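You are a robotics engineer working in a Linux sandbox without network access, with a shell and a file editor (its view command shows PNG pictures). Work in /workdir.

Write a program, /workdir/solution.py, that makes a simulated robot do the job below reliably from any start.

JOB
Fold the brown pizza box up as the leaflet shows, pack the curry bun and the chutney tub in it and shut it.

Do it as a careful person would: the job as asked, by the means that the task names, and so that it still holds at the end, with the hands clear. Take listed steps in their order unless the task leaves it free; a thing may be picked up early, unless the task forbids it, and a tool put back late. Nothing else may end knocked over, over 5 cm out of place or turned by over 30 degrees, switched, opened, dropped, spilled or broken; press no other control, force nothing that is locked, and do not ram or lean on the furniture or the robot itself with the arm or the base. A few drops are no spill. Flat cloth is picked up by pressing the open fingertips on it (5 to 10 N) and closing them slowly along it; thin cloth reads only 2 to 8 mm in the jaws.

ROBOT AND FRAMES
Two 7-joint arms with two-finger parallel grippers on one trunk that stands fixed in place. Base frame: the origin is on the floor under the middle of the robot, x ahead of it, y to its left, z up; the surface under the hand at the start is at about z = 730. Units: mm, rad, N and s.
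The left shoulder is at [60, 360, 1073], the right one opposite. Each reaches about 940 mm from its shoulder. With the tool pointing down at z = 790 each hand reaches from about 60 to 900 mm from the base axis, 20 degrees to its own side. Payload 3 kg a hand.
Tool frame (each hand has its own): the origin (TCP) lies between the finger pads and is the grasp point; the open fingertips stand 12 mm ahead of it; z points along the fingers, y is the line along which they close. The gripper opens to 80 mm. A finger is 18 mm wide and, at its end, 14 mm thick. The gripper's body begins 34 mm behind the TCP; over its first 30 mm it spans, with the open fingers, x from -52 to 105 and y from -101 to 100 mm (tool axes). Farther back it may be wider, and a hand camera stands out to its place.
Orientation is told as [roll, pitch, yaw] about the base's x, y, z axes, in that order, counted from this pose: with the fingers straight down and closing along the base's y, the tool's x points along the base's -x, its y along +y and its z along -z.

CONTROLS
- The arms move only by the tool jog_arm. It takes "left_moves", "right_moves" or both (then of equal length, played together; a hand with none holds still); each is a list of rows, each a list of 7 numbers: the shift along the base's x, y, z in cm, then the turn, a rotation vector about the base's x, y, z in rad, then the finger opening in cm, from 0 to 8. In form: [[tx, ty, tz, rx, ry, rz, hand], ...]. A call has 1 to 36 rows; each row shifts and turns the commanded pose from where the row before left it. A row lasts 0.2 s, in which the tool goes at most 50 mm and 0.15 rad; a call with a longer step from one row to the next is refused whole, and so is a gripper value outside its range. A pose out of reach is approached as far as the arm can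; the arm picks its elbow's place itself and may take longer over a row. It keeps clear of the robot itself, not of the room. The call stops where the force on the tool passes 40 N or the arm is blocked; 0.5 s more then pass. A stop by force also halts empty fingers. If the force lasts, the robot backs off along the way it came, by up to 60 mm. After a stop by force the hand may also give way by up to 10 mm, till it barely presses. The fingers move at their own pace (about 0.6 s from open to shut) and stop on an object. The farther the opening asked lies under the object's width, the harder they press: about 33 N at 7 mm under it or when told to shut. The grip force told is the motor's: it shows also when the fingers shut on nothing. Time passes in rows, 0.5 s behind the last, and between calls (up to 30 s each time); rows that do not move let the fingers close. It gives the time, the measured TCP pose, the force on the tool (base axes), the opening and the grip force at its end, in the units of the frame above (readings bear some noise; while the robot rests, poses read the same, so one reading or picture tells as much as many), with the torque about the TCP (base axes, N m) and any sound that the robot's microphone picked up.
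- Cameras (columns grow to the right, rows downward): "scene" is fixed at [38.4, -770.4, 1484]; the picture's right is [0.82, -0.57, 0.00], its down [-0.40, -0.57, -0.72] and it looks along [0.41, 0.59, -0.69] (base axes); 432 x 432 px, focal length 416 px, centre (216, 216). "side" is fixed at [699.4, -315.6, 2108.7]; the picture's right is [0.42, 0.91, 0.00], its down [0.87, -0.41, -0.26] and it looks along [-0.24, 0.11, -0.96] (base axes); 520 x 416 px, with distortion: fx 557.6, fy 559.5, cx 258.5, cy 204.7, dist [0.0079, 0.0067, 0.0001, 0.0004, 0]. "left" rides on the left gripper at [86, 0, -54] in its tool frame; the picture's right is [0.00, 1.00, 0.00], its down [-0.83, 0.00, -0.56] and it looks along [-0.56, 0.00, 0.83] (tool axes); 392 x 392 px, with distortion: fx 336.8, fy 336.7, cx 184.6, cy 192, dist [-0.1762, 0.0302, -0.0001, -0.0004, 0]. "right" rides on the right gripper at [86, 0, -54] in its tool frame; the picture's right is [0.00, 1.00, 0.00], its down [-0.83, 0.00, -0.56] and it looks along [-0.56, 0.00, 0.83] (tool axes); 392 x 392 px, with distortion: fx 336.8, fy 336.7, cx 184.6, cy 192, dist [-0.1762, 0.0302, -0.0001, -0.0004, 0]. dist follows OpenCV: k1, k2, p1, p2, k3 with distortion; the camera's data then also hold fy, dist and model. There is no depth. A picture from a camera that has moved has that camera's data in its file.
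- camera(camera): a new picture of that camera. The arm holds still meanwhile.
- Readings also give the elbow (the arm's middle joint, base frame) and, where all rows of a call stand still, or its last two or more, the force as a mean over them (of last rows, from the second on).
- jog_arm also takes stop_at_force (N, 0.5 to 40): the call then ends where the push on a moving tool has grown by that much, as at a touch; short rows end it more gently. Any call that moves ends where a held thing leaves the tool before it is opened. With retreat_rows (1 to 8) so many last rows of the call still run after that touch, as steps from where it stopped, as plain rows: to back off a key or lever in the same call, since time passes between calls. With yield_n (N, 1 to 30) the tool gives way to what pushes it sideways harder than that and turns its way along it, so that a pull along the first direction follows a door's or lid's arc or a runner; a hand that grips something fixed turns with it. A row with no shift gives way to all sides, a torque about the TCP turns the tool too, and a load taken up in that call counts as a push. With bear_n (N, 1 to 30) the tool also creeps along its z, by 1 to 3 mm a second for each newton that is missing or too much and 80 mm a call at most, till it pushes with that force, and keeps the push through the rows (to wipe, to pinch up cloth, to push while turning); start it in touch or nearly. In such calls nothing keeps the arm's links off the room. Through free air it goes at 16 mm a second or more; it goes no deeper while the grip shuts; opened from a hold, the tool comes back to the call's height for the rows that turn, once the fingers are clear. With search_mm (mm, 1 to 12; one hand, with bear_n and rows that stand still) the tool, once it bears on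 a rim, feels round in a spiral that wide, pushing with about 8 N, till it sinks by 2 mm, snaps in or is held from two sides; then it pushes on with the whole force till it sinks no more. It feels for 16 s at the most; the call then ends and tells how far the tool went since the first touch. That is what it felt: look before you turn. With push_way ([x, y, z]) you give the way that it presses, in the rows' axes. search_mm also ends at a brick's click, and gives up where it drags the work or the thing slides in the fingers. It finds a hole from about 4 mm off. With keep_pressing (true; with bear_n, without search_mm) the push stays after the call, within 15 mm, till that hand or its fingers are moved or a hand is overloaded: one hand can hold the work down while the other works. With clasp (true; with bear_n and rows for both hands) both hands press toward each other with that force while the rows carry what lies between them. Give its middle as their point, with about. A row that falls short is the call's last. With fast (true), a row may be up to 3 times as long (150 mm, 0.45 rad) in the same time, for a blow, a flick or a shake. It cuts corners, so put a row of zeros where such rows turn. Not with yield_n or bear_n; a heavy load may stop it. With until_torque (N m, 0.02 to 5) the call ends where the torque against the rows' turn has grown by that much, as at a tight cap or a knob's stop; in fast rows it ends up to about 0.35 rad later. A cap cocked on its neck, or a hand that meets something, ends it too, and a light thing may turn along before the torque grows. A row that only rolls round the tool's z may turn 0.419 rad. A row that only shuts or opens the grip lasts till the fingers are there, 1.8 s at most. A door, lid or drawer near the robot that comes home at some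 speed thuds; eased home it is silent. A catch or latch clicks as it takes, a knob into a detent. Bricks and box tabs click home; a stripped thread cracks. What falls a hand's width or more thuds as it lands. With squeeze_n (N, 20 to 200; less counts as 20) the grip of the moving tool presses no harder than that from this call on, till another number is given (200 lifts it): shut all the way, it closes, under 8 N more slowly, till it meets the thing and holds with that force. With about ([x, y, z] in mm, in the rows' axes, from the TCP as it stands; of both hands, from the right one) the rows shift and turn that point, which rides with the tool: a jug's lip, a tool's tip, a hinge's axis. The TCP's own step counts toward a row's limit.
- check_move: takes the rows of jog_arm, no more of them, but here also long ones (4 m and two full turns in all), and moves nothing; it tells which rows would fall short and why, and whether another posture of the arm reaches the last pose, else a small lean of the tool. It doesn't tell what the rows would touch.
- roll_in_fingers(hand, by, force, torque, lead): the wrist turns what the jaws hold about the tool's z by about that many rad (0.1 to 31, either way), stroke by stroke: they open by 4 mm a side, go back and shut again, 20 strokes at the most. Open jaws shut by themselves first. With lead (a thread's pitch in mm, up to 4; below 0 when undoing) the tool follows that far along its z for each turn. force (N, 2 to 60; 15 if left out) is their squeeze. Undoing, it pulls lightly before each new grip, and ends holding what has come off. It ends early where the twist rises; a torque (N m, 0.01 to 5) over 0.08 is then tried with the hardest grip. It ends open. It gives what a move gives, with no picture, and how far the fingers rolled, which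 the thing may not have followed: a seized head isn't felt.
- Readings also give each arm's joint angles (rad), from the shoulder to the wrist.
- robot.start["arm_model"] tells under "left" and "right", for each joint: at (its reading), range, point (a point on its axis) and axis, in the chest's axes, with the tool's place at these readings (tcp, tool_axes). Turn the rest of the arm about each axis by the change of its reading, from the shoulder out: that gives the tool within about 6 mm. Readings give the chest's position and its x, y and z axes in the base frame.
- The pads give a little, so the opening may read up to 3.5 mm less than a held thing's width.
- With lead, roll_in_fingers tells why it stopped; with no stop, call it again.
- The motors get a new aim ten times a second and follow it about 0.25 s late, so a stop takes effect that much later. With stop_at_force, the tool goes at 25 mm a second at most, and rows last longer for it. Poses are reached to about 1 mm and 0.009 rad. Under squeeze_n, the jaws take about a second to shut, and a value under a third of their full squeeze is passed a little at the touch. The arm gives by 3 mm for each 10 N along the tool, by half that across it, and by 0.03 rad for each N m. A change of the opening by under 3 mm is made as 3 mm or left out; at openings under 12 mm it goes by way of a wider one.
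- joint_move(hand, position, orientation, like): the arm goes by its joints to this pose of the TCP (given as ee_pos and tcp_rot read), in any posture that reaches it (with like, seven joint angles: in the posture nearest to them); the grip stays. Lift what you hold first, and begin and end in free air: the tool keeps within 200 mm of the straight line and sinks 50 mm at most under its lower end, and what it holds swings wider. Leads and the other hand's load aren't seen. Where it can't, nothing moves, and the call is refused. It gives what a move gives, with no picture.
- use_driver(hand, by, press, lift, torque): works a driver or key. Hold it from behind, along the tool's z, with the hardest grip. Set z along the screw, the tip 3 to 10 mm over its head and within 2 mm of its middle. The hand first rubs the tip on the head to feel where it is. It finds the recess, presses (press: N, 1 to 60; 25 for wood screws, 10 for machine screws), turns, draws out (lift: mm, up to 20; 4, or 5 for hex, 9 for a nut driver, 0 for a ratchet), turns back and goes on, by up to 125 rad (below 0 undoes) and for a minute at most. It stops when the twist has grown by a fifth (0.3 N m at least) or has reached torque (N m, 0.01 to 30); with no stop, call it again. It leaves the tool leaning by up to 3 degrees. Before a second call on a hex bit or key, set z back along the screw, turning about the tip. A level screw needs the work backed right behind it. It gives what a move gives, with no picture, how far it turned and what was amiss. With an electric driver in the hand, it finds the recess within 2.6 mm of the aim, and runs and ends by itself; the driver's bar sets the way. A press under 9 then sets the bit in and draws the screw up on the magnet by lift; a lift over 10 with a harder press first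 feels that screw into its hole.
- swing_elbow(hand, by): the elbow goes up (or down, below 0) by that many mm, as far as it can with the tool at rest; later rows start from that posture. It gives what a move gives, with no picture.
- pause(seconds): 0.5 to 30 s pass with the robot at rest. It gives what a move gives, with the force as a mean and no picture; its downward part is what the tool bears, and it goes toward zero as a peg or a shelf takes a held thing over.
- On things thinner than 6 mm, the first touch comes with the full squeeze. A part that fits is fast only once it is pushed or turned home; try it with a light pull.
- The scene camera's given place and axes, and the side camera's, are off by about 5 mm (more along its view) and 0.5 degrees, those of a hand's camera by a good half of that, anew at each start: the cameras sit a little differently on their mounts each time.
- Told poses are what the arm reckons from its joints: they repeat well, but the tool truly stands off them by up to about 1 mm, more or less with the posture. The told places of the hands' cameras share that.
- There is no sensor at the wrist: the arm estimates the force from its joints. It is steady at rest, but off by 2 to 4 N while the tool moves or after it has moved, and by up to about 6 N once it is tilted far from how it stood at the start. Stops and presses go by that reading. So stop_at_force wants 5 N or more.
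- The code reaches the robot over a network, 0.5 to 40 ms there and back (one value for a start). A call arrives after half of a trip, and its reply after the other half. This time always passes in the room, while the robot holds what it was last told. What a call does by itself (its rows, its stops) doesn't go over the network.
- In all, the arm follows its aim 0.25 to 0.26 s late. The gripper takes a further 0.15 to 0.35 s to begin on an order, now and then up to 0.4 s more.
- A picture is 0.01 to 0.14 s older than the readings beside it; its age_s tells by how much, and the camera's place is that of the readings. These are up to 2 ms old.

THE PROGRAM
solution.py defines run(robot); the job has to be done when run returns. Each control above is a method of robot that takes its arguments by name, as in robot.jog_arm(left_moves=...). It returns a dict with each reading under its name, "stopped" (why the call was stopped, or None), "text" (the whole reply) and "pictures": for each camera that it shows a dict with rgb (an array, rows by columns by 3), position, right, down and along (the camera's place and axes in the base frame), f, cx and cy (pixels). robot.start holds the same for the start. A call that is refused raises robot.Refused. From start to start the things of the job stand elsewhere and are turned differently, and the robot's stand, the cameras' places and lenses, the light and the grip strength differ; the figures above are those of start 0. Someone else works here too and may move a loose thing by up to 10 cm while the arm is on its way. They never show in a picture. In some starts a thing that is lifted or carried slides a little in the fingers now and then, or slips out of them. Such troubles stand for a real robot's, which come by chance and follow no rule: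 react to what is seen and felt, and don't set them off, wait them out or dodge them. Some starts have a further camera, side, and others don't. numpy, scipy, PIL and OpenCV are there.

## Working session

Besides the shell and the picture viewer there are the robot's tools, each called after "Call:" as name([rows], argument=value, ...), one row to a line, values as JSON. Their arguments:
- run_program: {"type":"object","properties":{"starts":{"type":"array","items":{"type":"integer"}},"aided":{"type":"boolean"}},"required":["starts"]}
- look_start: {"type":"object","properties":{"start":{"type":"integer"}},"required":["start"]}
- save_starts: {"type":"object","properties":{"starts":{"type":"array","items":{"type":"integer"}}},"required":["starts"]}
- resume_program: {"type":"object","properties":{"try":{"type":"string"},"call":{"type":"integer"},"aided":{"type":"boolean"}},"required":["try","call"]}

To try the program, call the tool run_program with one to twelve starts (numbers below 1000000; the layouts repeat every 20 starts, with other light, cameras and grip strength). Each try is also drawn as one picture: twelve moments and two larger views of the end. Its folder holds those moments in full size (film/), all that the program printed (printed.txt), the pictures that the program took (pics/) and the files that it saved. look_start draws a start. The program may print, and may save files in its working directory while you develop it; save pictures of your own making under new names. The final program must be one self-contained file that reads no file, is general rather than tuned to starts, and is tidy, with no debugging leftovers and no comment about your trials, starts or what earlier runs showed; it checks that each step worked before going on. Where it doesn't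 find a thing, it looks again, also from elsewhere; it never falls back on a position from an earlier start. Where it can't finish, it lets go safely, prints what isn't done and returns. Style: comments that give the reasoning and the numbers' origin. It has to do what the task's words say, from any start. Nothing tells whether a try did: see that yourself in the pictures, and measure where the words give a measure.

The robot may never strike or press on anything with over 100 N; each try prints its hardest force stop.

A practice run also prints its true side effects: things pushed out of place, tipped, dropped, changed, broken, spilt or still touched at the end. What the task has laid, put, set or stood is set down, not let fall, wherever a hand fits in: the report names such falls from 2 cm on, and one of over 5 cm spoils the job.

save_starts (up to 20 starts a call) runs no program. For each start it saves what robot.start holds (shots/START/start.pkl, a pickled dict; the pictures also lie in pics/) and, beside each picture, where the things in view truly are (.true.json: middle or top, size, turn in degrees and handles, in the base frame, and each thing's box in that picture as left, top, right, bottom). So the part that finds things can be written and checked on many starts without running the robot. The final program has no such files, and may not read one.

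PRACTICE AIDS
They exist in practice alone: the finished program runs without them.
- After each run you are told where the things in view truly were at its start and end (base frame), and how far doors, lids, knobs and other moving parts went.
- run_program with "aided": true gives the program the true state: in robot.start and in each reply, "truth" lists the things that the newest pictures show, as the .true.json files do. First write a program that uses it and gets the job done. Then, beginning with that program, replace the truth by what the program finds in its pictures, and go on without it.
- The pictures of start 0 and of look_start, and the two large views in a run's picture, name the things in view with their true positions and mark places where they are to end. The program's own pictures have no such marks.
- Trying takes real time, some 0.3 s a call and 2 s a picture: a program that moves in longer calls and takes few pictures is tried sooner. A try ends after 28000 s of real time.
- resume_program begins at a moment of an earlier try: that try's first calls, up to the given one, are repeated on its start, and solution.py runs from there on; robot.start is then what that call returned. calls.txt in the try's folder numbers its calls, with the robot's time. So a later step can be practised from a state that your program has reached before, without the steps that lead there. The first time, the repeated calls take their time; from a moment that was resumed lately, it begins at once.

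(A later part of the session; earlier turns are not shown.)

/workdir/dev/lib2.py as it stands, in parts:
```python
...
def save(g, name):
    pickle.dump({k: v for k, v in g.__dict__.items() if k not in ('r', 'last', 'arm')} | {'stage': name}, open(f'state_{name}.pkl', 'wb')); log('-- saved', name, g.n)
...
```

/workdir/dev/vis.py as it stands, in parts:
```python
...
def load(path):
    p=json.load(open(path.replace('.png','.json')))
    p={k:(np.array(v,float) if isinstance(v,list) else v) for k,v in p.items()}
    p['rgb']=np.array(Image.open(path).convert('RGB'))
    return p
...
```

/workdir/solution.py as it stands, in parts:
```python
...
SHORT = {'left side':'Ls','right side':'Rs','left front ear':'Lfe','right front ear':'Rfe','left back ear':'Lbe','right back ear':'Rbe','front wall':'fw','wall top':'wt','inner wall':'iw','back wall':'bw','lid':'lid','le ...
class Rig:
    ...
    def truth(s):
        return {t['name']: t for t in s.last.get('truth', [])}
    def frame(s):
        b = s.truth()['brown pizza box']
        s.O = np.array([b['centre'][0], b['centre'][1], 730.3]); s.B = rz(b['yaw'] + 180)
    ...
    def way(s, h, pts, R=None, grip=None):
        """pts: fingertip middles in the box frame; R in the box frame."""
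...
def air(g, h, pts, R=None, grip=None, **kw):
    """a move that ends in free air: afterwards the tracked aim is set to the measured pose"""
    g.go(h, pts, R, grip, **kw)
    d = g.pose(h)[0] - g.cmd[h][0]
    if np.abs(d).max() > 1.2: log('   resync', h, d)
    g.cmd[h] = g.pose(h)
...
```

View /workdir/tmp/a.png

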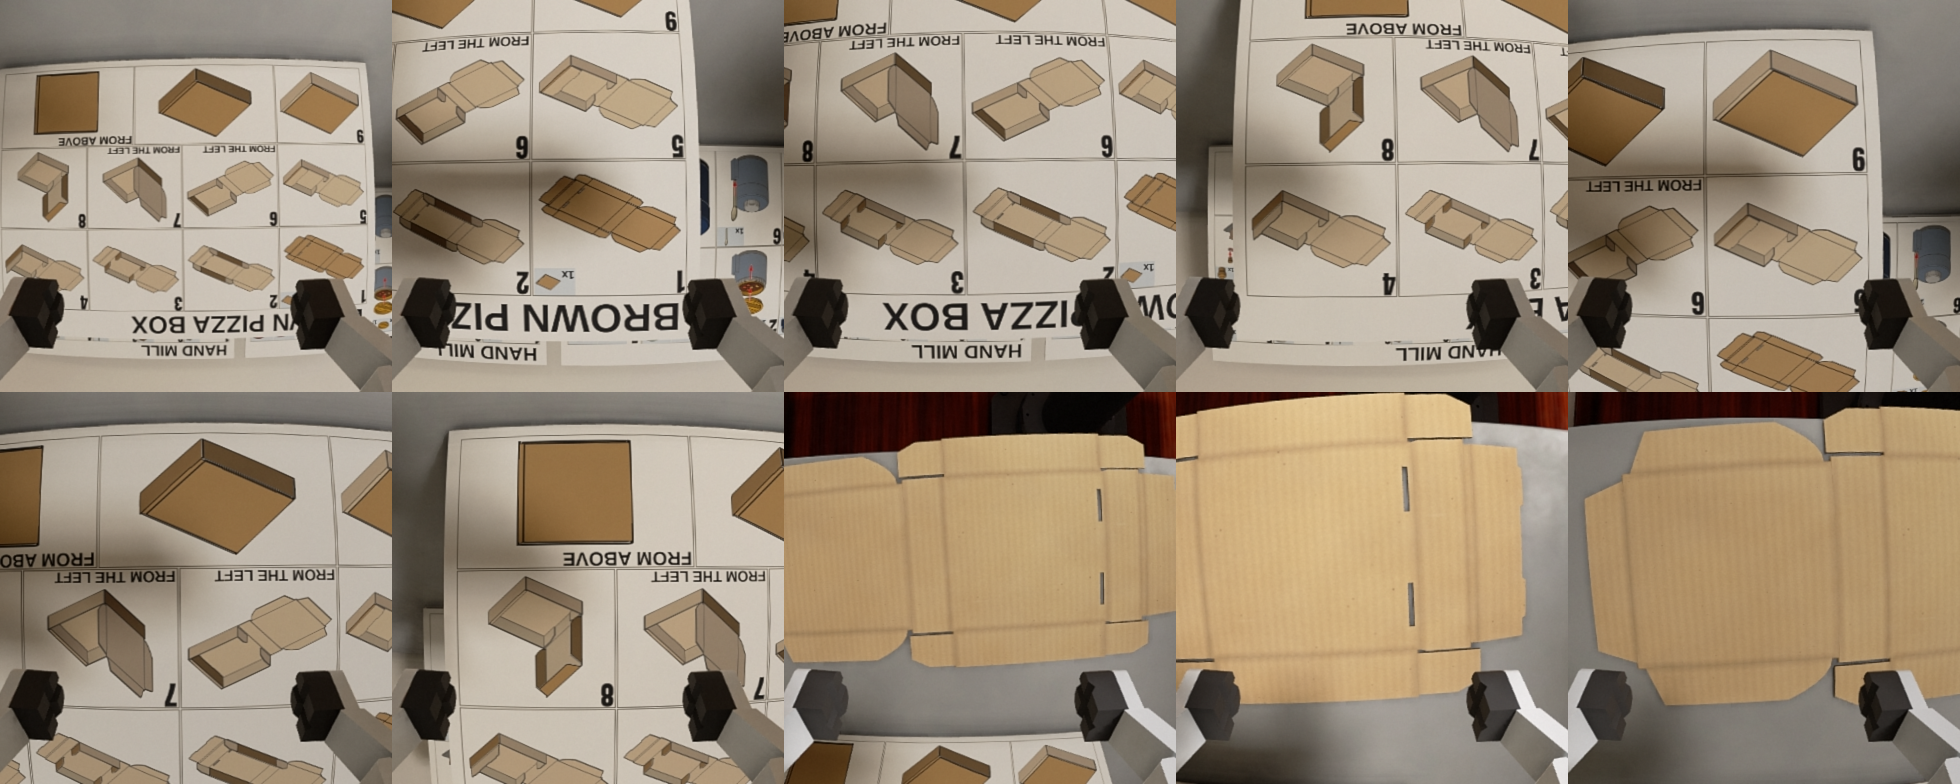

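```bash
cd /workdir; python3 - <<'E'
import json,glob,pickle,numpy as np
for i in range(20):
    T={}
    for f in glob.glob(f'shots/{i}/pics/*.true.json'):
        for t in json.load(open(f))['things']: T[t['name']]=t
    s=pickle.load(open(f'shots/{i}/start.pkl','rb'))
    g=lambda n:(lambda t:None if not t else [int(v) for v in t['centre'][:2]]+[int(t['yaw'])])(T.get(n))
    b=g('brown pizza box'); b[2]=(b[2]+360)%360-180
    print(i,b,T['brown pizza box']['foot_top_z'],'leaf',g('pizza box leaflet'),'board',g('serving board'),'bun',g('curry bun'),'tub',g('chutney tub'),[int(v) for v in s['left_ee_pos']],[int(v) for v in s['right_ee_pos']])
E
cat tmp/reach.py | head -40
```

```text
0 [393, -231, 3] [730.0, 733.0] leaf [713, -348, -89] board [483, 142, 24] bun [467, 179, 24] tub [511, 78, 24] [625, 209, 967] [503, -314, 1022]
1 [466, -11, -33] [730.0, 733.0] leaf [742, -170, -90] board [557, 285, -68] bun [594, 300, -68] tub [492, 258, -68] [451, 383, 1071] [537, -37, 1047]
2 [469, -206, 10] [730.0, 733.0] leaf [776, -152, -94] board [472, 203, 120] bun [438, 183, 120] tub [532, 239, 120] [585, 226, 981] [559, -358, 969]
3 [376, -83, -9] [730.0, 733.0] leaf [676, -199, -96] board [433, 206, 140] bun [407, 176, 140] tub [478, 260, 140] [433, 281, 1049] [623, -222, 1045]
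4 [441, -192, -3] [730.0, 733.0] leaf [787, -308, -98] board [628, 136, 141] bun [603, 105, 141] tub [672, 191, 141] [575, 189, 999] [571, -356, 1063]
5 [444, -151, -18] [730.0, 733.0] leaf [707, -298, -89] board [418, 125, 144] bun [394, 92, 144] tub [459, 181, 144] [526, 155, 1038] [508, -248, 1037]
6 [565, -227, -39] [730.0, 733.0] leaf None board [609, 148, 1] bun [608, 188, 1] tub [610, 78, 1] [552, 159, 1024] [517, -337, 977]
7 [524, -155, -1] [730.0, 733.0] leaf [757, -209, -92] board [550, 239, 77] bun [511, 248, 77] tub [618, 224, 77] [575, 265, 1057] [529, -218, 1025]
8 [419, -156, -8] [730.0, 733.0] leaf [738, -152, -84] board [481, 120, 104] bun [442, 110, 104] tub [549, 136, 104] [614, 244, 1020] [495, -228, 969]
9 [463, -157, -3] [730.0, 733.0] leaf [732, -244, -98] board [485, 153, -74] bun [523, 164, -74] tub [418, 134, -74] [587, 240, 990] [622, -297, 1027]
10 [353, -227, 3] [730.0, 733.0] leaf [675, -271, -92] board [409, 89, -122] bun [443, 68, -122] tub [349, 126, -122] [522, 123, 1010] [485, -390, 1020]
11 [431, -168, 12] [730.0, 733.0] leaf [684, -182, -84] board [471, 185, -77] bun [510, 194, -77] tub [403, 170, -77] [552, 213, 999] [559, -263, 1069]
12 [425, -134, -3] [730.0, 733.0] leaf [728, -242, -90] board [427, 152, 112] bun [390, 137, 112] tub [492, 179, 112] [554, 192, 1067] [586, -329, 970]
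13 [510, -41, -37] [730.0, 733.0] leaf [807, -156, -87] board [599, 238, -70] bun [637, 252, -70] tub [533, 215, -70] [504, 343, 1022] [568, -100, 1020]
14 [469, -190, 15] [730.0, 733.0] leaf [748, -197, -91] board None bun [456, 122, 44] tub [532, 42, 44] [607, 188, 1018] [501, -251, 969]
15 [417, -200, 6] [730.0, 733.0] leaf [673, -322, -95] board [372, 144, 101] bun [332, 136, 101] tub [440, 156, 101] [650, 188, 1023] [617, -259, 1027]
16 [411, -132, -10] [730.0, 733.0] leaf [719, -248, -93] board [479, 147, -58] bun [513, 169, -58] tub [420, 110, -58] [542, 169, 981] [478, -186, 1071]
17 [453, -222, 11] [730.0, 733.0] leaf [752, -274, -82] board [549, 141, 145] bun [526, 108, 145] tub [590, 198, 145] [571, 114, 998] [573, -347, 1041]
18 [423, 32, 2] [730.0, 733.0] leaf [665, -155, -92] board [487, 310, 120] bun [452, 289, 120] tub [547, 345, 120] [446, 396, 979] [635, -44, 966]
19 [424, -155, 28] [730.0, 733.0] leaf [762, -167, -89] board [480, 118, -110] bun [518, 104, -110] tub [414, 142, -110] [644, 181, 1006] [531, -237, 1035]
import sys,os,pickle; os.chdir('/workdir/tmp')
exec(open('../dev/lib1.py').read()); STATE=None; exec(open('../dev/lib2.py').read())
st=pickle.load(open('../shots/4/start.pkl','rb'))
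A={h:Arm(st,h) for h in('left','right')}
def best(h,tip,R,sws):
    out=[]
    for s in sws:
        q0=np.array([0.8,-1.0,-1.3,2.5,-0.9,1.0,-1.0]) if h=='right' else np.array([0.3,0.8,0.6,1.6,0.5,1,1.])
        q,e=A[h].ik(np.array(tip,float)-12*R[:,2],R,s,q0); out.append('%d:%s q4=%.2f'%(s,'ok' if e<1 else 'NO',q[3]))
    return ' '.join(out),q
for name,tip,R in [('pinch',(308,-310,740),rx(15)@RR),('pinch',(293,-310,740),rx(15)@RR),('pinch',(293,-250,740),rx(15)@RR),('pinch hi',(308,-310,805),rx(15)@RR),('pinch hi',(293,-250,805),rx(15)@RR),('ear',(315,-369,754),RR),('ear hi',(315,-369,800),RR),('hold',(385,-300,810),RR),('042',(333,-390,810),RR),
   ('lidpush',(385,-330,900),rx(30)@R0),('lidpush',(385,-250,905),rx(30)@R0),('lidpush',(385,-250,925),rx(30)@RR),('flap',(385,-500,735),R0)]:
    print(name,tip,best('right',tip,R,(0,30,55,75))[0])
print(np.round(best('right',(440,-250,880),RR,(55,))[1],2).tolist(), np.round(best('left',(440,-50,880),RL,(35,))[1],2).tolist())
```

```bash
mkdir -p /workdir/src; cd /workdir
cat > src/a_head.py <<'E'
import math

import cv2
import numpy as np
from scipy.optimize import least_squares
from scipy.spatial.transform import Rotation

TABLE_Z = 730.0        # told by the task
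TIP_AHEAD = 12.0       # the fingertips stand this far ahead of the TCP
OPEN = 80.0            # widest opening of the jaws
FINGER_THICK = 14.0    # along the closing line
FINGER_WIDE = 18.0     # across it
LEFT, RIGHT = 'left', 'right'


class Failed(Exception):
    """A step did not come off."""


def cos_sin(degrees):
    return math.cos(math.radians(degrees)), math.sin(math.radians(degrees))


def turn_x(degrees):
    c, s = cos_sin(degrees)
    return np.array([[1, 0, 0], [0, c, -s], [0, s, c]])


def turn_y(degrees):
    c, s = cos_sin(degrees)
    return np.array([[c, 0, s], [0, 1, 0], [-s, 0, c]])


def turn_z(degrees):
    c, s = cos_sin(degrees)
    return np.array([[c, -s, 0], [s, c, 0], [0, 0, 1]])


def vec(*numbers):
    return np.array(numbers, float)


def unit(vectors):
    return vectors / np.linalg.norm(vectors, axis=-1, keepdims=True)


# Tool axes with the fingers straight down. Turned by a quarter, with its camera toward its own
# shoulder's side, a hand takes only 52 mm of room toward the other one, and its jaws close along u.
DOWN = np.diag([-1.0, 1.0, -1.0])
ACROSS = {LEFT: turn_z(-90) @ DOWN, RIGHT: turn_z(90) @ DOWN}
E
cat > src/d_hands.py <<'E'


# ---------------------------------------------------------------------------------------- moving

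class Hands:
    """Moves the hands. Places are those of the fingertips' middle, in the frame last set."""

    # Joint angles with the elbows swung out (about 35 and 55 degrees), which keeps the wrists apart.
    POSTURE = {LEFT: [-0.28, 0.68, 1.15, 2.13, -0.83, 0.89, -0.2],
               RIGHT: [1.68, -0.96, -1.52, 2.63, -1.2, 1.07, -0.47]}
    ROWS_A_CALL = 36
    ROW_TURN = 0.13        # rad, under the 0.15 allowed

    def __init__(self, robot):
        self.robot = robot
        self.reading = robot.start
        self.aim = {hand: self.pose(hand) for hand in (LEFT, RIGHT)}
        self.grip = {LEFT: OPEN, RIGHT: OPEN}
        self.set_frame(0, 0, 0)

    def set_frame(self, x, y, yaw):
        self.origin, self.axes = vec(x, y, TABLE_Z), turn_z(yaw)

    def pose(self, hand):
        """Measured TCP and tool axes in the base frame."""
        turn = Rotation.from_euler('xyz', self.reading[hand + '_tcp_rot']).as_matrix()
        return vec(*self.reading[hand + '_ee_pos']), turn @ DOWN

    def _tip_of(self, tcp, tool):
        return self.axes.T @ (tcp + TIP_AHEAD * tool[:, 2] - self.origin)

    def tip(self, hand):
        return self._tip_of(*self.pose(hand))

    def aimed_tip(self, hand):
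        return self._tip_of(*self.aim[hand])

    def aimed_tool(self, hand):
        return self.axes.T @ self.aim[hand][1]

    def force(self, hand):
        return self.axes.T @ vec(*self.reading[hand + '_contact_force'])

    def opening(self, hand):
        return self.reading[hand + '_opening']

    def _placed(self, tip, tool):
        tool = self.axes @ tool
        return self.origin + self.axes @ vec(*tip) - TIP_AHEAD * tool[:, 2], tool

    def _rows(self, hand, stops, tool, grip, step):
        """Rows through the stops: each a place, or a pair of a place and tool axes."""
        tool = self.aimed_tool(hand) if tool is None else tool
        grip = self.grip[hand] if grip is None else grip
        rows, (tcp, axes) = [], self.aim[hand]
        for stop in stops:
            to_tcp, to_axes = self._placed(*stop) if len(stop) == 2 else self._placed(stop, tool)
            shift, turn = to_tcp - tcp, Rotation.from_matrix(to_axes @ axes.T).as_rotvec()
            count = max(1, math.ceil(np.linalg.norm(shift) / step), math.ceil(np.linalg.norm(turn) / self.ROW_TURN))
            rows += [[float(n) for n in (*shift / count / 10, *turn / count, grip / 10)]] * count
            tcp, axes = to_tcp, to_axes
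        return rows

    def _play(self, rows, **options):
        length = max(map(len, rows.values()))
        rows = {hand: own + [[0.0] * 6 + own[-1][6:]] * (length - len(own)) for hand, own in rows.items()}
        for first in range(0, length, self.ROWS_A_CALL):
            part = {hand: own[first:first + self.ROWS_A_CALL] for hand, own in rows.items()}
            self.reading = self.robot.jog_arm(**{hand + '_moves': own for hand, own in part.items()}, **options)
            for hand, own in part.items():
                tcp, axes = self.aim[hand]
                for row in own:
                    tcp, axes = tcp + 10 * vec(*row[:3]), Rotation.from_rotvec(row[3:6]).as_matrix() @ axes
                self.aim[hand], self.grip[hand] = (tcp, axes), 10 * own[-1][6]
            short = [f'{key}: {text}' for key, text in self.reading.items() if 'out of reach' in key]
            if self.reading['stopped'] or short:
                self.aim = {hand: self.pose(hand) for hand in self.aim}
                if short or 'stop_at_force' not in options:
                    raise Failed(short[0] if short else self.reading['stopped'])
                return

    def go(self, hand, *stops, tool=None, grip=None, step=40, **options):
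        """Through the stops, at most step mm a row."""
        self._play({hand: self._rows(hand, stops, tool, grip, step)}, **options)

    def fly(self, hand, *stops, **options):
        """A move that ends in free air. The arm settles about 1 mm off its aim; taking the measured
        pose as the aim makes the next move correct that."""
        self.go(hand, *stops, **options)
        self.aim[hand] = self.pose(hand)

    def go_both(self, left, right, grip=None, step=40):
        self._play({LEFT: self._rows(LEFT, left, None, grip, step), RIGHT: self._rows(RIGHT, right, None, grip, step)})

    def shift(self, hand, *by, **options):
        self.go(hand, self.aimed_tip(hand) + by, **options)

    def jaws(self, hand, grip, rows=3, **options):
        self.go(hand, *[self.aimed_tip(hand)] * rows, grip=grip, **options)

    def wait(self, seconds):
        self.reading = self.robot.pause(seconds=seconds)

    def take_posture(self, hand, tip, tool):
        tcp, axes = self._placed(tip, tool)
        angles = Rotation.from_matrix(axes @ DOWN.T).as_euler('xyz')
        self.reading = self.robot.joint_move(hand=hand, position=tcp.tolist(), orientation=angles.tolist(),
                                             like=self.POSTURE[hand])
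        self.aim[hand] = self.pose(hand)
        if self.reading['stopped']:
            raise Failed(self.reading['stopped'])
E
cat > dev/wrap.py <<'E'


# ---- development harness (never part of the final program)
import pickle as _pickle, base64 as _b64, traceback as _tb, time as _time
np.set_printoptions(precision=1, suppress=True, linewidth=200)
_LOG = open('log.txt', 'w', buffering=1)
def log(*a): print(*a, file=_LOG)
_SHORT = {'left side':'Ls','right side':'Rs','left front ear':'Lfe','right front ear':'Rfe','left back ear':'Lbe','right back ear':'Rbe','front wall':'fw','wall top':'wt','inner wall':'iw','back wall':'bw','lid':'lid','left lid wing':'Lw','right lid wing':'Rw','lid flap':'fl'}
class Spy:
    """Passes calls on, and logs each with the truth if there is any."""
    def __init__(s, robot, n=0):
        s._r = robot; s.start = robot.start; s.Refused = robot.Refused; s.n = n; s.seen = {}; s.hands = None; s.shots = []; s.truth = {}; s.t0 = _time.time()
    def __getattr__(s, name):
        def call(**kw):
            import sys
            s.n += 1
            f = sys._getframe(1); who = []
            while f:
                n = f.f_code.co_name
                if not n.startswith(('_', '<')) and n not in ('go', 'fly', 'shift', 'jaws', 'go_both', 'run', 'call'): who.append(n)
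                f = f.f_back
            try: r = getattr(s._r, name)(**kw)
            except Exception as e:
                log(f'[{s.n}] {name} REFUSED {e}'); raise
            s.note(name, kw, r, who[0] if who else '')
            return r
        return call
    def note(s, name, kw, r, who):
        out = f'[{s.n}] {who}'
        H = s.hands
        if name == 'camera':
            s.shots.append({'n': s.n, 'cam': kw['camera'], 'pic': r['pictures'][kw['camera']], 'truth': r.get('truth'), 'reading': {k: v for k, v in H.reading.items() if k not in ('pictures', 'truth', 'text', 'arm_model')}})
            out += ' cam ' + kw['camera']
        elif H is not None and 'left_ee_pos' in r:
            old = H.reading; H.reading = r
            for h in (LEFT, RIGHT):
                if h + '_moves' in kw or kw.get('hand') == h or np.linalg.norm(H.force(h)) > 9:
                    out += ' %s(%.1f %.1f %.1f) F(%.0f %.0f %.0f)' % (h[0].upper(), *H.tip(h), *H.force(h))
                    if r[h + '_grip_force'] > 0.8 and r[h + '_opening'] > 1: out += ' g%.1f/%.1fN' % (r[h + '_opening'], r[h + '_grip_force'])
            H.reading = old
        if r.get('truth'): s.truth.update({t['name']: t for t in r['truth']})
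        for k, v in _SHORT.items():
            t = s.truth.get('brown pizza box ' + k)
            if t and abs(t['now'] - s.seen.get(v, 0)) > 2.2: s.seen[v] = t['now']; out += f" {v}={t['now']:.0f}"
        for k, v in (('brown pizza box', 'box'), ('curry bun', 'bun'), ('chutney tub', 'tub'), ('serving board', 'board'), ('pizza box leaflet', 'leaf')):
            t = s.truth.get(k)
            if t:
                now = np.array(t['centre'] + [(t['yaw'] + (360 if v == 'box' else 180)) % 360 - 180, t['tilt']])
                if v not in s.seen or np.abs(now - s.seen[v]).max() > 1.5: s.seen[v] = now; out += ' %s<%.0f %.0f %.0f %.0f/%.0f>' % (v, *now)
        if r.get('stopped'): out += ' STOP ' + r['stopped'][:110]
        for k in r:
            if 'out of reach' in k: out += ' SHORT ' + r[k][:110]
        for l in r.get('text', '').split('\n'):
            if l and not l.startswith(('left', 'right', 'chest', 'time', 'stop')) and name != 'camera': out += ' | ' + l[:80]
        log(out)
    def dump(s):
        for d in s.shots: d['pic'] = dict(d['pic']); d['pic']['rgb'] = cv2.imencode('.png', np.asarray(d['pic']['rgb']))[1].tobytes()
        _pickle.dump(s.shots, open('shots.pkl', 'wb'))
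        log('real time %.0f s' % (_time.time() - s.t0))
E
cat > dev/x1.py <<'E'
def run(robot):
    spy = Spy(robot); H = spy.hands = Hands(spy)
    try: body(spy, H)
    except Failed as e: log('FAILED', e)
    spy.dump()
def tb(spy):
    b = spy.truth['brown pizza box']; return np.array([*b['centre'][:2], (b['yaw'] + 360) % 360 - 180.])
def body(spy, H):
    T = turn_y(24) @ DOWN
    for yl, yr in ((300, -90), (60, -370)):
        H.go_both([((430, yl, 320), T)], [((430, yr, 320), T)], step=45)
        spy.camera(camera='left'); spy.camera(camera='right')
    p = tb(spy); H.set_frame(*p)
    H.take_posture(RIGHT, (0, -110, 170), ACROSS[RIGHT]); H.take_posture(LEFT, (0, 110, 170), ACROSS[LEFT])
    spy.camera(camera='left'); spy.camera(camera='right')
    H.go_both([(0, 65, 12)], [(0, -65, 12)], step=30)
    H.go_both([(0, 65, 4), (0, 65, -2)], [(0, -65, 4), (0, -65, -1)], step=2.5)
    goal = np.array([p[0] - 15, min(p[1] - 30, -165), 0])
    n = int(max(np.linalg.norm((goal - p)[:2]) / 12, abs(p[2]) / 3)) + 1
    H.set_frame(0, 0, 0); way = {LEFT: [], RIGHT: []}
    for q in np.linspace(p, goal, n + 1)[1:]:
        for h, v, w in ((LEFT, 65, -2), (RIGHT, -65, -1)):
            way[h].append((vec(q[0], q[1], 0) + turn_z(q[2]) @ vec(0, v, w), turn_z(q[2]) @ ACROSS[h]))
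    H.go_both(way[LEFT], way[RIGHT]); log('goal', goal)
    H.set_frame(*goal)
    H.go_both([(0, 65, 15), (0, 110, 150)], [(0, -65, 15), (0, -110, 150)])
    spy.camera(camera='left'); spy.camera(camera='right')
    H.go_both([((0, 130, 200), DOWN)], [((0, -170, 200), DOWN)])
    spy.camera(camera='left'); spy.camera(camera='right')
    # bun
    b = spy.truth['curry bun']; yaw = (b['yaw'] + 90 + 135) % 180 - 135
    H.go(RIGHT, (0, -250, 200))
    H.set_frame(*b['centre'][:2], yaw)
    H.fly(LEFT, (20, 0, 160), tool=DOWN); spy.camera(camera='left')
    H.fly(LEFT, (0, 0, 70)); spy.camera(camera='left')
    H.go(LEFT, (0, 0, 16), step=15, grip=70); spy.camera(camera='left')
    for g in GRIPS:
        H.jaws(LEFT, 58); H.jaws(LEFT, g, rows=5); log('asked', g, H.opening(LEFT), H.reading['left_grip_force'])
        if H.reading['left_grip_force'] > 3.5: break
    H.shift(LEFT, 0, 0, 12, step=6); spy.camera(camera='left'); log(H.opening(LEFT), H.reading['left_grip_force'], spy.truth['curry bun'])
    H.shift(LEFT, 0, 0, -12, step=3); H.jaws(LEFT, 70); H.shift(LEFT, 0, 0, 100); spy.camera(camera='left')
GRIPS = (54, 53, 52, 51, 50, 49, 48, 47, 46)
E
cat src/a_head.py src/d_hands.py dev/wrap.py dev/x1.py > solution.py; python3 -c "import ast;ast.parse(open('solution.py').read())"
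```

```text
(no output)
```

Call:
run_program(starts=[13,19,10], aided=true)

```text
start 13: the program ran to its end; ended at 18 s after 13 calls; force stops 1, the hardest at 40 N; side effects: bun box is still touched; picture: runs/053_start13/film.png
truly, at the start (base frame, mm): brown pizza box middle [510.0, -41.0, 731.0], turned 143.0 degrees; curry bun middle [637.0, 252.0, 757.0], turned -70.0 degrees; brown pizza box inside top [509.0, -42.0, 733.0], turned 143.0 degrees; chutney tub middle [533.0, 215.0, 756.0], turned -70.0 degrees; brown pizza box left side middle [596.0, -106.0, 731.0], turned to 0.0 degrees (shut 90.0, open 0.0); brown pizza box left back ear middle [527.0, -196.0, 731.0], turned to 0.0 degrees (shut 90.0, open 0.0); pizza box leaflet middle [807.0, -156.0, 863.0], turned -87.0 degrees; brown pizza box left front ear middle [666.0, -15.0, 731.0], turned to -0.0 degrees (shut 90.0, open 0.0); brown pizza box back wall middle [441.0, -131.0, 731.0], turned to -0.0 degrees (shut 90.0, open 0.0); serving board middle [599.0, 238.0, 736.0], turned -70.0 degrees; brown pizza box front wall middle [579.0, 49.0, 731.0], turned to -0.0 degrees (shut 90.0, open 0.0); brown pizza box wall top middle [594.0, 69.0, 731.0], turned to -0.0 degrees (shut 90.0, open 0.0); brown pizza box right side middle [424.0, 25.0, 731.0], turned to 0.0 degrees (shut 90.0, open 0.0); brown pizza box inner wall middle [609.0, 88.0, 731.0], turned to 0.0 degrees (shut 90.0, open 0.0); brown pizza box left lid wing middle [452.0, -279.0, 731.0], turned to 0.0 degrees (shut 90.0, open 0.0); brown pizza box right back ear middle [356.0, -65.0, 731.0], turned to 0.0 degrees (shut 90.0, open 0.0)
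truly, at the end (base frame, mm): brown pizza box middle [502.0, -114.0, 731.0], turned 155.0 degrees; curry bun middle [637.0, 252.0, 757.0], turned -70.0 degrees; brown pizza box inside top [501.0, -115.0, 733.0], turned 155.0 degrees; chutney tub middle [533.0, 215.0, 756.0], turned -70.0 degrees; brown pizza box back wall middle [454.0, -217.0, 732.0], turned to 0.0 degrees (shut 90.0, open 0.0); brown pizza box front wall middle [549.0, -11.0, 732.0], turned to 0.1 degrees (shut 90.0, open 0.0); brown pizza box left back ear middle [553.0, -261.0, 732.0], turned to 0.4 degrees (shut 90.0, open 0.0); brown pizza box wall top middle [559.0, 12.0, 732.0], turned to -0.0 degrees (shut 90.0, open 0.0); brown pizza box right side middle [403.0, -69.0, 732.0], turned to 0.3 degrees (shut 90.0, open 0.0); brown pizza box left side middle [600.0, -159.0, 732.0], turned to 0.3 degrees (shut 90.0, open 0.0); brown pizza box inner wall middle [570.0, 34.0, 732.0], turned to -0.0 degrees (shut 90.0, open 0.0); brown pizza box right front ear middle [452.0, 36.0, 732.0], turned to 0.0 degrees (shut 90.0, open 0.0); brown pizza box right back ear middle [356.0, -171.0, 732.0], turned to 0.3 degrees (shut 90.0, open 0.0); brown pizza box left front ear middle [648.0, -54.0, 732.0], turned to 0.0 degrees (shut 90.0, open 0.0); brown pizza box lid middle [409.0, -315.0, 732.0], turned to -0.0 degrees (shut 90.0, open 0.0); brown pizza box left lid wing middle [497.0, -359.0, 732.0], turned to 0.0 degrees (shut 90.0, open 0.0)
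truly, parts that move: brown pizza box left side turns from 90 (shut) to 0 (open) degrees: 0 at the start, 0 to 0.3 on the way, 0.3 at the end; brown pizza box left back ear turns from 90 (shut) to 0 (open) degrees: 0 at the start, 0 to 0.4 on the way, 0.4 at the end; brown pizza box left front ear turns from 90 (shut) to 0 (open) degrees: -0 at the start, -0 to -0 on the way, 0 at the end; brown pizza box back wall turns from 90 (shut) to 0 (open) degrees: -0 at the start, -0 to -0 on the way, 0 at the end; brown pizza box front wall turns from 90 (shut) to 0 (open) degrees: -0 at the start, -0 to 0.1 on the way, 0.1 at the end; brown pizza box wall top turns from 90 (shut) to 0 (open) degrees: -0 at the start, -0 to -0 on the way, -0 at the end; brown pizza box right side turns from 90 (shut) to 0 (open) degrees: 0 at the start, 0 to 0.3 on the way, 0.3 at the end; brown pizza box inner wall turns from 90 (shut) to 0 (open) degrees: 0 at the start, 0 to 0 on the way, -0 at the end

start 19: the program ran to its end; ended at 17 s after 13 calls; force stops 1, the hardest at 40 N; side effects: bun box is still touched; picture: runs/053_start19/film.png
truly, at the start (base frame, mm): brown pizza box middle [424.0, -155.0, 731.0], turned -152.0 degrees; curry bun middle [518.0, 104.0, 757.0], turned -110.0 degrees; brown pizza box inside top [425.0, -157.0, 733.0], turned -152.0 degrees; chutney tub middle [414.0, 142.0, 756.0], turned -110.0 degrees; brown pizza box left back ear middle [573.0, -203.0, 731.0], turned to 0.0 degrees (shut 90.0, open 0.0); brown pizza box back wall middle [478.0, -255.0, 731.0], turned to -0.0 degrees (shut 90.0, open 0.0); serving board middle [480.0, 118.0, 736.0], turned -110.0 degrees; pizza box leaflet middle [762.0, -167.0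, 863.0], turned -89.0 degrees; brown pizza box left lid wing middle [617.0, -305.0, 731.0], turned to 0.0 degrees (shut 90.0, open 0.0); brown pizza box lid middle [529.0, -350.0, 731.0], turned to 0.0 degrees (shut 90.0, open 0.0); brown pizza box left side middle [519.0, -104.0, 731.0], turned to 0.0 degrees (shut 90.0, open 0.0); brown pizza box right back ear middle [383.0, -305.0, 731.0], turned to 0.0 degrees (shut 90.0, open 0.0); brown pizza box right lid wing middle [444.0, -399.0, 731.0], turned to 0.0 degrees (shut 90.0, open 0.0); brown pizza box right side middle [329.0, -207.0, 731.0], turned to 0.0 degrees (shut 90.0, open 0.0); brown pizza box lid flap middle [578.0, -441.0, 731.0], turned to 0.0 degrees (shut 90.0, open 0.0); brown pizza box left front ear middle [464.0, -2.0, 731.0], turned to -0.0 degrees (shut 90.0, open 0.0)
truly, at the end (base frame, mm): brown pizza box middle [423.0, -157.0, 731.0], turned -153.0 degrees; curry bun middle [518.0, 104.0, 757.0], turned -110.0 degrees; brown pizza box inside top [424.0, -159.0, 733.0], turned -153.0 degrees; chutney tub middle [414.0, 142.0, 756.0], turned -110.0 degrees; brown pizza box back wall middle [474.0, -258.0, 731.0], turned to 0.0 degrees (shut 90.0, open 0.0); brown pizza box front wall middle [371.0, -56.0, 732.0], turned to 0.1 degrees (shut 90.0, open 0.0); brown pizza box wall top middle [360.0, -34.0, 732.0], turned to -0.0 degrees (shut 90.0, open 0.0); brown pizza box inner wall middle [349.0, -12.0, 732.0], turned to -0.0 degrees (shut 90.0, open 0.0); brown pizza box right back ear middle [378.0, -306.0, 732.0], turned to 0.1 degrees (shut 90.0, open 0.0); brown pizza box left back ear middle [570.0, -208.0, 732.0], turned to 0.1 degrees (shut 90.0, open 0.0); brown pizza box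 left front ear middle [467.0, -5.0, 732.0], turned to 0.0 degrees (shut 90.0, open 0.0); brown pizza box right front ear middle [274.0, -103.0, 732.0], turned to 0.0 degrees (shut 90.0, open 0.0); brown pizza box left side middle [519.0, -108.0, 732.0], turned to 0.1 degrees (shut 90.0, open 0.0); brown pizza box right side middle [327.0, -206.0, 732.0], turned to 0.1 degrees (shut 90.0, open 0.0); brown pizza box lid middle [524.0, -354.0, 731.0], turned to -0.0 degrees (shut 90.0, open 0.0); brown pizza box right lid wing middle [437.0, -402.0, 731.0], turned to 0.0 degrees (shut 90.0, open 0.0)
truly, parts that move: brown pizza box left back ear turns from 90 (shut) to 0 (open) degrees: 0 at the start, 0 to 0.1 on the way, 0.1 at the end; brown pizza box back wall turns from 90 (shut) to 0 (open) degrees: -0 at the start, -0 to 0.1 on the way, 0 at the end; brown pizza box left lid wing turns from 90 (shut) to 0 (open) degrees: 0 at the start, 0 to 0 on the way, 0 at the end; brown pizza box lid turns from 90 (shut) to 0 (open) degrees: 0 at the start, 0 to 0 on the way, -0 at the end; brown pizza box left side turns from 90 (shut) to 0 (open) degrees: 0 at the start, 0 to 0.1 on the way, 0.1 at the end; brown pizza box right back ear turns from 90 (shut) to 0 (open) degrees: 0 at the start, 0 to 0.1 on the way, 0.1 at the end; brown pizza box right lid wing turns from 90 (shut) to 0 (open) degrees: 0 at the start, 0 to 0 on the way, 0 at the end; brown pizza box right side turns from 90 (shut) to 0 (open) degrees: 0 at the start, 0 to 0.1 on the way, 0.1 at the end

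start 10: the program crashed; ended at 5 s after 7 calls; force stops 0; side effects: none; picture: runs/053_start10/film.png
truly, at the start (base frame, mm): brown pizza box middle [353.0, -227.0, 731.0], turned -177.0 degrees; curry bun middle [443.0, 68.0, 757.0], turned -122.0 degrees; brown pizza box inside top [353.0, -229.0, 733.0], turned -177.0 degrees; chutney tub middle [349.0, 126.0, 756.0], turned -122.0 degrees; brown pizza box left lid wing middle [464.0, -445.0, 731.0], turned to 0.0 degrees (shut 90.0, open 0.0); brown pizza box left back ear middle [467.0, -333.0, 731.0], turned to 0.0 degrees (shut 90.0, open 0.0); serving board middle [409.0, 89.0, 736.0], turned -122.0 degrees; pizza box leaflet middle [675.0, -271.0, 863.0], turned -92.0 degrees; brown pizza box lid middle [365.0, -448.0, 731.0], turned to 0.0 degrees (shut 90.0, open 0.0); brown pizza box back wall middle [359.0, -340.0, 731.0], turned to -0.0 degrees (shut 90.0, open 0.0); brown pizza box left side middle [461.0, -221.0, 731.0], turned to 0.0 degrees (shut 90.0, open 0.0); brown pizza box lid flap middle [371.0, -551.0, 731.0], turned to 0.0 degrees (shut 90.0, open 0.0); brown pizza box right lid wing middle [267.0, -456.0, 731.0], turned to 0.0 degrees (shut 90.0, open 0.0); brown pizza box left front ear middle [454.0, -106.0, 731.0], turned to -0.0 degrees (shut 90.0, open 0.0); brown pizza box right back ear middle [251.0, -346.0, 731.0], turned to 0.0 degrees (shut 90.0, open 0.0); brown pizza box inner wall middle [344.0, -65.0, 731.0], turned to 0.0 degrees (shut 90.0, open 0.0)
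truly, at the end (base frame, mm): brown pizza box middle [353.0, -227.0, 731.0], turned -177.0 degrees; curry bun middle [443.0, 68.0, 757.0], turned -122.0 degrees; brown pizza box inside top [353.0, -229.0, 733.0], turned -177.0 degrees; chutney tub middle [349.0, 126.0, 756.0], turned -122.0 degrees; serving board middle [409.0, 89.0, 736.0], turned -122.0 degrees; brown pizza box left back ear middle [467.0, -333.0, 731.0], turned to 0.0 degrees (shut 90.0, open 0.0); brown pizza box back wall middle [359.0, -340.0, 731.0], turned to -0.0 degrees (shut 90.0, open 0.0); brown pizza box left lid wing middle [464.0, -445.0, 731.0], turned to 0.0 degrees (shut 90.0, open 0.0); brown pizza box lid middle [365.0, -448.0, 731.0], turned to 0.0 degrees (shut 90.0, open 0.0); pizza box leaflet middle [675.0, -271.0, 863.0], turned -92.0 degrees; brown pizza box left side middle [461.0, -221.0, 731.0], turned to 0.0 degrees (shut 90.0, open 0.0); brown pizza box inner wall middle [344.0, -65.0, 731.0], turned to 0.0 degrees (shut 90.0, open 0.0); brown pizza box left front ear middle [454.0, -106.0, 731.0], turned to -0.0 degrees (shut 90.0, open 0.0); brown pizza box wall top middle [345.0, -89.0, 731.0], turned to 0.0 degrees (shut 90.0, open 0.0); brown pizza box right back ear middle [251.0, -346.0, 731.0], turned to 0.0 degrees (shut 90.0, open 0.0); brown pizza box right lid wing middle [267.0, -456.0, 731.0], turned to 0.0 degrees (shut 90.0, open 0.0)
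truly, parts that move: brown pizza box left lid wing turns from 90 (shut) to 0 (open) degrees: 0 at the start, 0 to 0 on the way, 0 at the end; brown pizza box left back ear turns from 90 (shut) to 0 (open) degrees: 0 at the start, 0 to 0 on the way, 0 at the end; brown pizza box lid turns from 90 (shut) to 0 (open) degrees: 0 at the start, 0 to 0 on the way, 0 at the end; brown pizza box back wall turns from 90 (shut) to 0 (open) degrees: -0 at the start, -0 to -0 on the way, -0 at the end; brown pizza box left side turns from 90 (shut) to 0 (open) degrees: 0 at the start, 0 to 0 on the way, 0 at the end; brown pizza box lid flap turns from 90 (shut) to 0 (open) degrees: 0 at the start, 0 to 0 on the way, 0 at the end; brown pizza box right lid wing turns from 90 (shut) to 0 (open) degrees: 0 at the start, 0 to 0 on the way, 0 at the end; brown pizza box left front ear turns from 90 (shut) to 0 (open) degrees: -0 at the start, -0 to -0 on the way, -0 at the end
Traceback (most recent call last):
  File "solution.py", line 223, in run
    try: body(spy, H)
         ~~~~^^^^^^^^
  File "solution.py", line 234, in body
    H.take_posture(RIGHT, (0, -110, 170), ACROSS[RIGHT]); H.take_posture(LEFT, (0, 110, 170), ACROSS[LEFT])
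    ~~~~~~~~~~~~~~^^^^^^^^^^^^^^^^^^^^^^^^^^^^^^^^^^^^^^
  File "solution.py", line 157, in take_posture
    self.reading = self.robot.joint_move(hand=hand, position=tcp.tolist(), orientation=angles.tolist(),
                   ~~~~~~~~~~~~~~~~~~~~~^^^^^^^^^^^^^^^^^^^^^^^^^^^^^^^^^^^^^^^^^^^^^^^^^^^^^^^^^^^^^^^
  File "solution.py", line 183, in call
    try: r = getattr(s._r, name)(**kw)
             ~~~~~~~~~~~~~~~~~~~^^^^^^
Refused: it found no way there; nothing moved
```

```bash
cd /workdir; for s in 13 19 10; do echo == $s; cat runs/053_start$s/log.txt; done; ls runs/053_start10/pics
```

```text
== 13
[1] body L(430.6 299.7 320.5) F(-0 2 -2) R(429.9 -90.2 320.0) F(2 -1 0) box<510 -41 731 -37/0> bun<637 252 757 -70/0> tub<533 215 756 -70/0> board<599 238 736 -70/0>
[2] body cam left
[3] body cam right
[4] body L(430.6 60.4 320.4) F(-1 1 -2) R(430.2 -369.3 319.7) F(-0 -2 1)
[5] body cam left
[6] body cam right
[7] take_posture R(0.7 -110.1 170.4) F(-1 -2 3)
[8] take_posture L(-0.1 110.6 170.0) F(-1 0 -1)
[9] body cam left
[10] body cam right
[11] body L(-0.1 63.9 12.3) F(-1 0 -2) R(-1.7 -65.0 12.1) F(-1 -1 0)
[12] body L(0.2 64.2 3.6) F(-6 3 10) R(-0.7 -65.5 2.7) F(-0 -3 10)
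[13] body L(510.1 -68.9 3.7) F(0 1 -1) R(486.4 -193.7 3.2) F(-3 -0 3) box<502 -114 731 -25/0> STOP stopped in row 11 (left hand): the force on the tool passed its limit at 40 N (the readings are from after the
FAILED stopped in row 11 (left hand): the force on the tool passed its limit at 40 N (the readings are from after the stop); the commanded pose is now the measured one
real time 29 s
== 19
[1] body L(430.9 298.9 319.4) F(0 -0 -1) R(430.8 -90.8 319.8) F(0 1 -1) box<424 -155 731 28/0> bun<518 104 757 -110/0> tub<414 142 756 -110/0> board<480 118 736 -110/0> leaf<762 -167 863 -89/0>
[2] body cam left
[3] body cam right
[4] body L(430.1 60.6 319.9) F(-1 -1 -1) R(430.2 -369.3 319.6) F(-0 -1 0)
[5] body cam left
[6] body cam right
[7] take_posture R(-0.2 -109.6 170.5) F(0 -1 -2)
[8] take_posture L(0.3 110.3 170.1) F(-0 0 -0)
[9] body cam left
[10] body cam right
[11] body L(0.3 64.4 11.4) F(-1 -0 0) R(-0.1 -65.1 11.1) F(-1 -1 -2)
[12] body L(-0.2 64.3 2.8) F(1 6 12) R(-0.0 -65.2 3.3) F(-3 -2 9)
[13] body L(395.3 -99.6 3.0) F(-1 2 4) R(451.7 -216.2 3.3) F(-1 -1 -1) box<423 -157 731 27/0> STOP stopped in row 3 (left hand): the force on the tool passed its limit at 40 N (the readings are from after the 
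FAILED stopped in row 3 (left hand): the force on the tool passed its limit at 40 N (the readings are from after the stop); the commanded pose is now the measured one
real time 24 s
== 10
[1] body L(430.3 299.8 319.9) F(2 -2 2) R(429.4 -91.2 320.1) F(0 2 -2) box<353 -227 731 3/0> bun<443 68 757 -122/0> tub<349 126 756 -122/0> board<409 89 736 -122/0> leaf<675 -271 863 -92/0>
[2] body cam left
[3] body cam right
[4] body L(429.9 59.7 320.0) F(1 -4 1) R(429.6 -370.2 320.0) F(-2 -2 -2)
[5] body cam left
[6] body cam right
[7] joint_move REFUSED it found no way there; nothing moved
000_left.json
000_left.png
000_right.json
000_right.png
000_scene.json
000_scene.png
000_side.json
000_side.png
002_left.json
002_left.png
003_right.json
003_right.png
006_left.json
006_left.png
007_right.json
007_right.png
```

```bash
cd /workdir; python3 - <<'E'
from PIL import Image
import glob
W=Image.new('RGB',(300*6,300*3))
for r,s in enumerate((13,19,10)):
    fs=[f for f in sorted(glob.glob(f'runs/053_start{s}/pics/*.png')) if '/000_' not in f]
    for i,f in enumerate(fs[:6]): W.paste(Image.open(f).resize((300,300),Image.LANCZOS),(i*300,r*300))
W.save('tmp/a.png')
E
```

```text
(no output)
```

View /workdir/tmp/a.png

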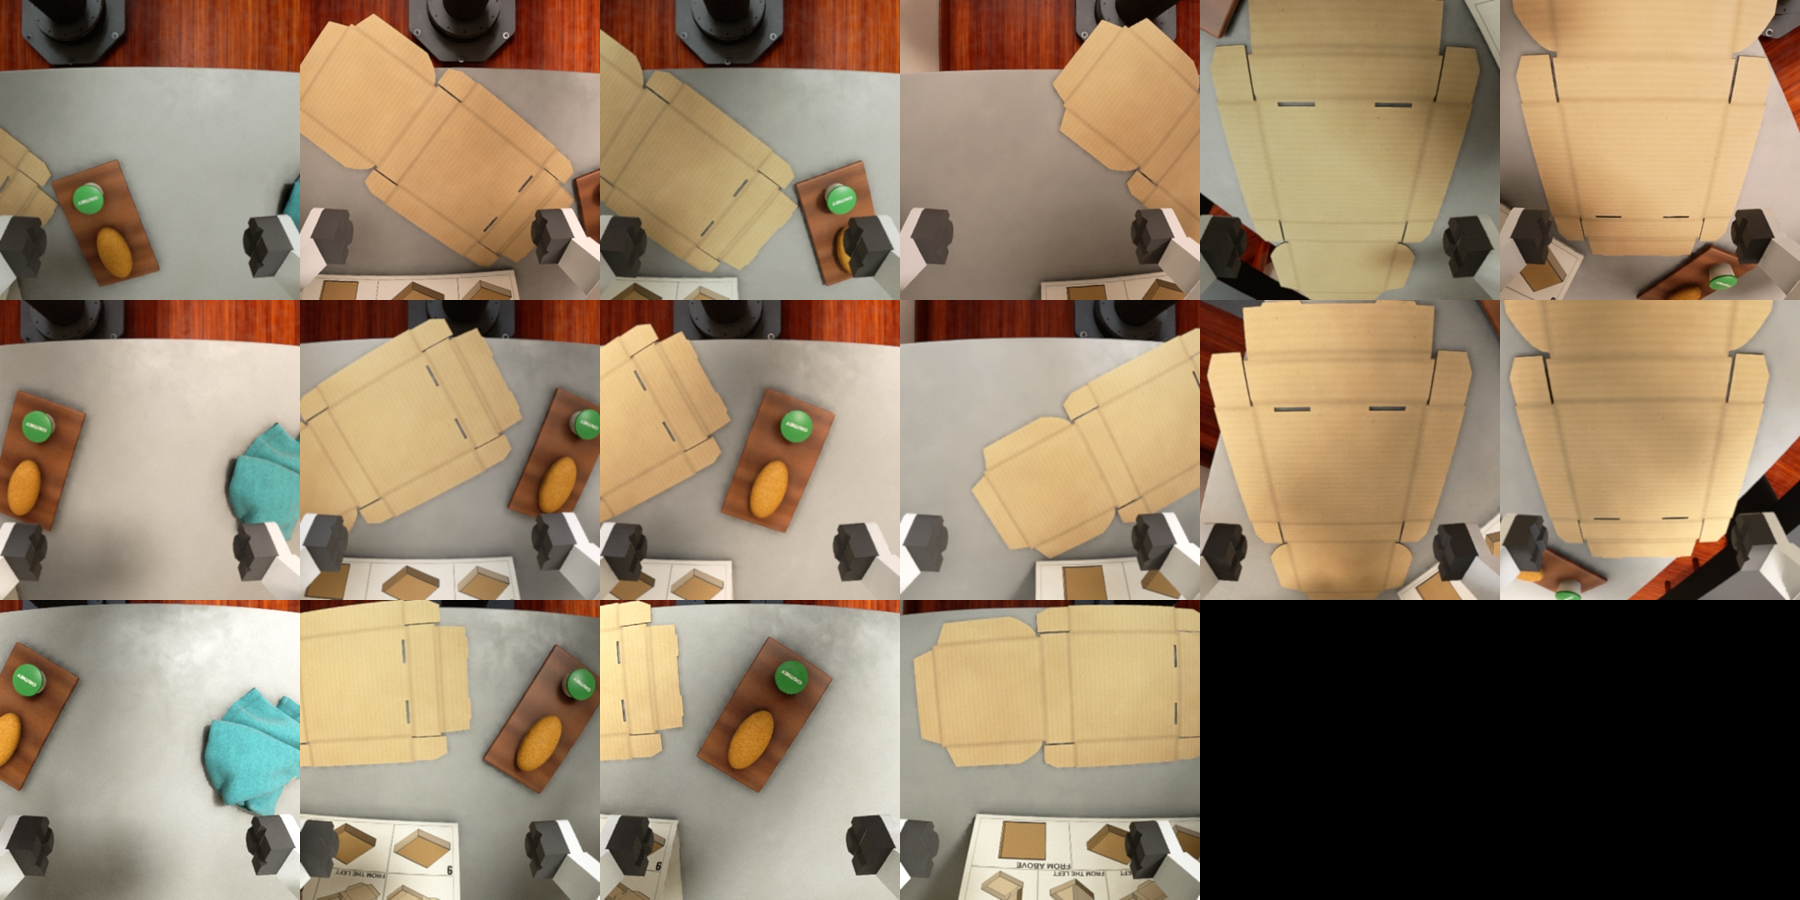

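```bash
cd /workdir
python3 - <<'E'
import re
s=open('src/d_hands.py').read()
s=s.replace("""    def go_both(self, left, right, grip=None, step=40):
        self._play({LEFT: self._rows(LEFT, left, None, grip, step), RIGHT: self._rows(RIGHT, right, None, grip, step)})
""","""    def go_both(self, left, right, grip=None, step=40, **options):
        self._play({hand: self._rows(hand, stops, None, grip, step)
                    for hand, stops in ((LEFT, left), (RIGHT, right))}, **options)
""")
open('src/d_hands.py','w').write(s)
s=open('dev/x1.py').read()
a=s.index("    p = tb(spy); H.set_frame"); b=s.index("    spy.camera(camera='left'); spy.camera(camera='right')\n    H.go_both([((0, 130, 200)")
s=s[:a]+'''    H.take_posture(RIGHT, (470, -350, 200), ACROSS[RIGHT]); H.take_posture(LEFT, (470, 60, 200), ACROSS[LEFT])
    spy.camera(camera='left'); spy.camera(camera='right')
    p = tb(spy); goal = np.array([max(400, p[0] - 15), min(p[1] - 30, -165), 0])
    H.go(RIGHT, (470, -480, 200))
    for k in range(2):
        p = tb(spy); H.set_frame(*p)
        H.fly(LEFT, (0, 0, 100), (0, 0, 12), tool=ACROSS[LEFT], step=30)
        H.go(LEFT, (0, 0, 4), (0, 0, 1), step=2.5)
        n = int(max(np.linalg.norm((goal - p)[:2]) / 5, abs(p[2]) / 1.5)) + 1
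        H.set_frame(0, 0, 0)
        way = [(vec(q[0], q[1], 1), turn_z(q[2]) @ ACROSS[LEFT]) for q in np.linspace(p, goal, n + 1)[1:]]
        try:
            for i in range(0, n, 12): H.go(LEFT, *way[i:i + 12], bear_n=6)
        except Failed as e: log(e)
        log('goal', goal, 'aim', H.aimed_tip(LEFT)); H.aim[LEFT] = H.pose(LEFT)
        H.shift(LEFT, 0, 0, 100); spy.camera(camera='left'); log(tb(spy))
        if np.abs(tb(spy) - goal).max() < 3: break
    H.set_frame(*goal)
    H.go_both([((0, 70, 170), ACROSS[LEFT])], [((30, -170, 170), ACROSS[RIGHT])])
'''+s[b:]
s=s.replace("H.go_both([((0, 130, 200), DOWN)], [((0, -170, 200), DOWN)])","H.go_both([((30, 70, 200), DOWN)], [((30, -190, 200), DOWN)])").replace("H.go(RIGHT, (0, -250, 200))","H.go(RIGHT, (30, -250, 200))")
open('dev/x1.py','w').write(s)
E
cat src/a_head.py src/d_hands.py dev/wrap.py dev/x1.py > solution.py; python3 -c "import ast;ast.parse(open('solution.py').read())"
```

```text
(no output)
```

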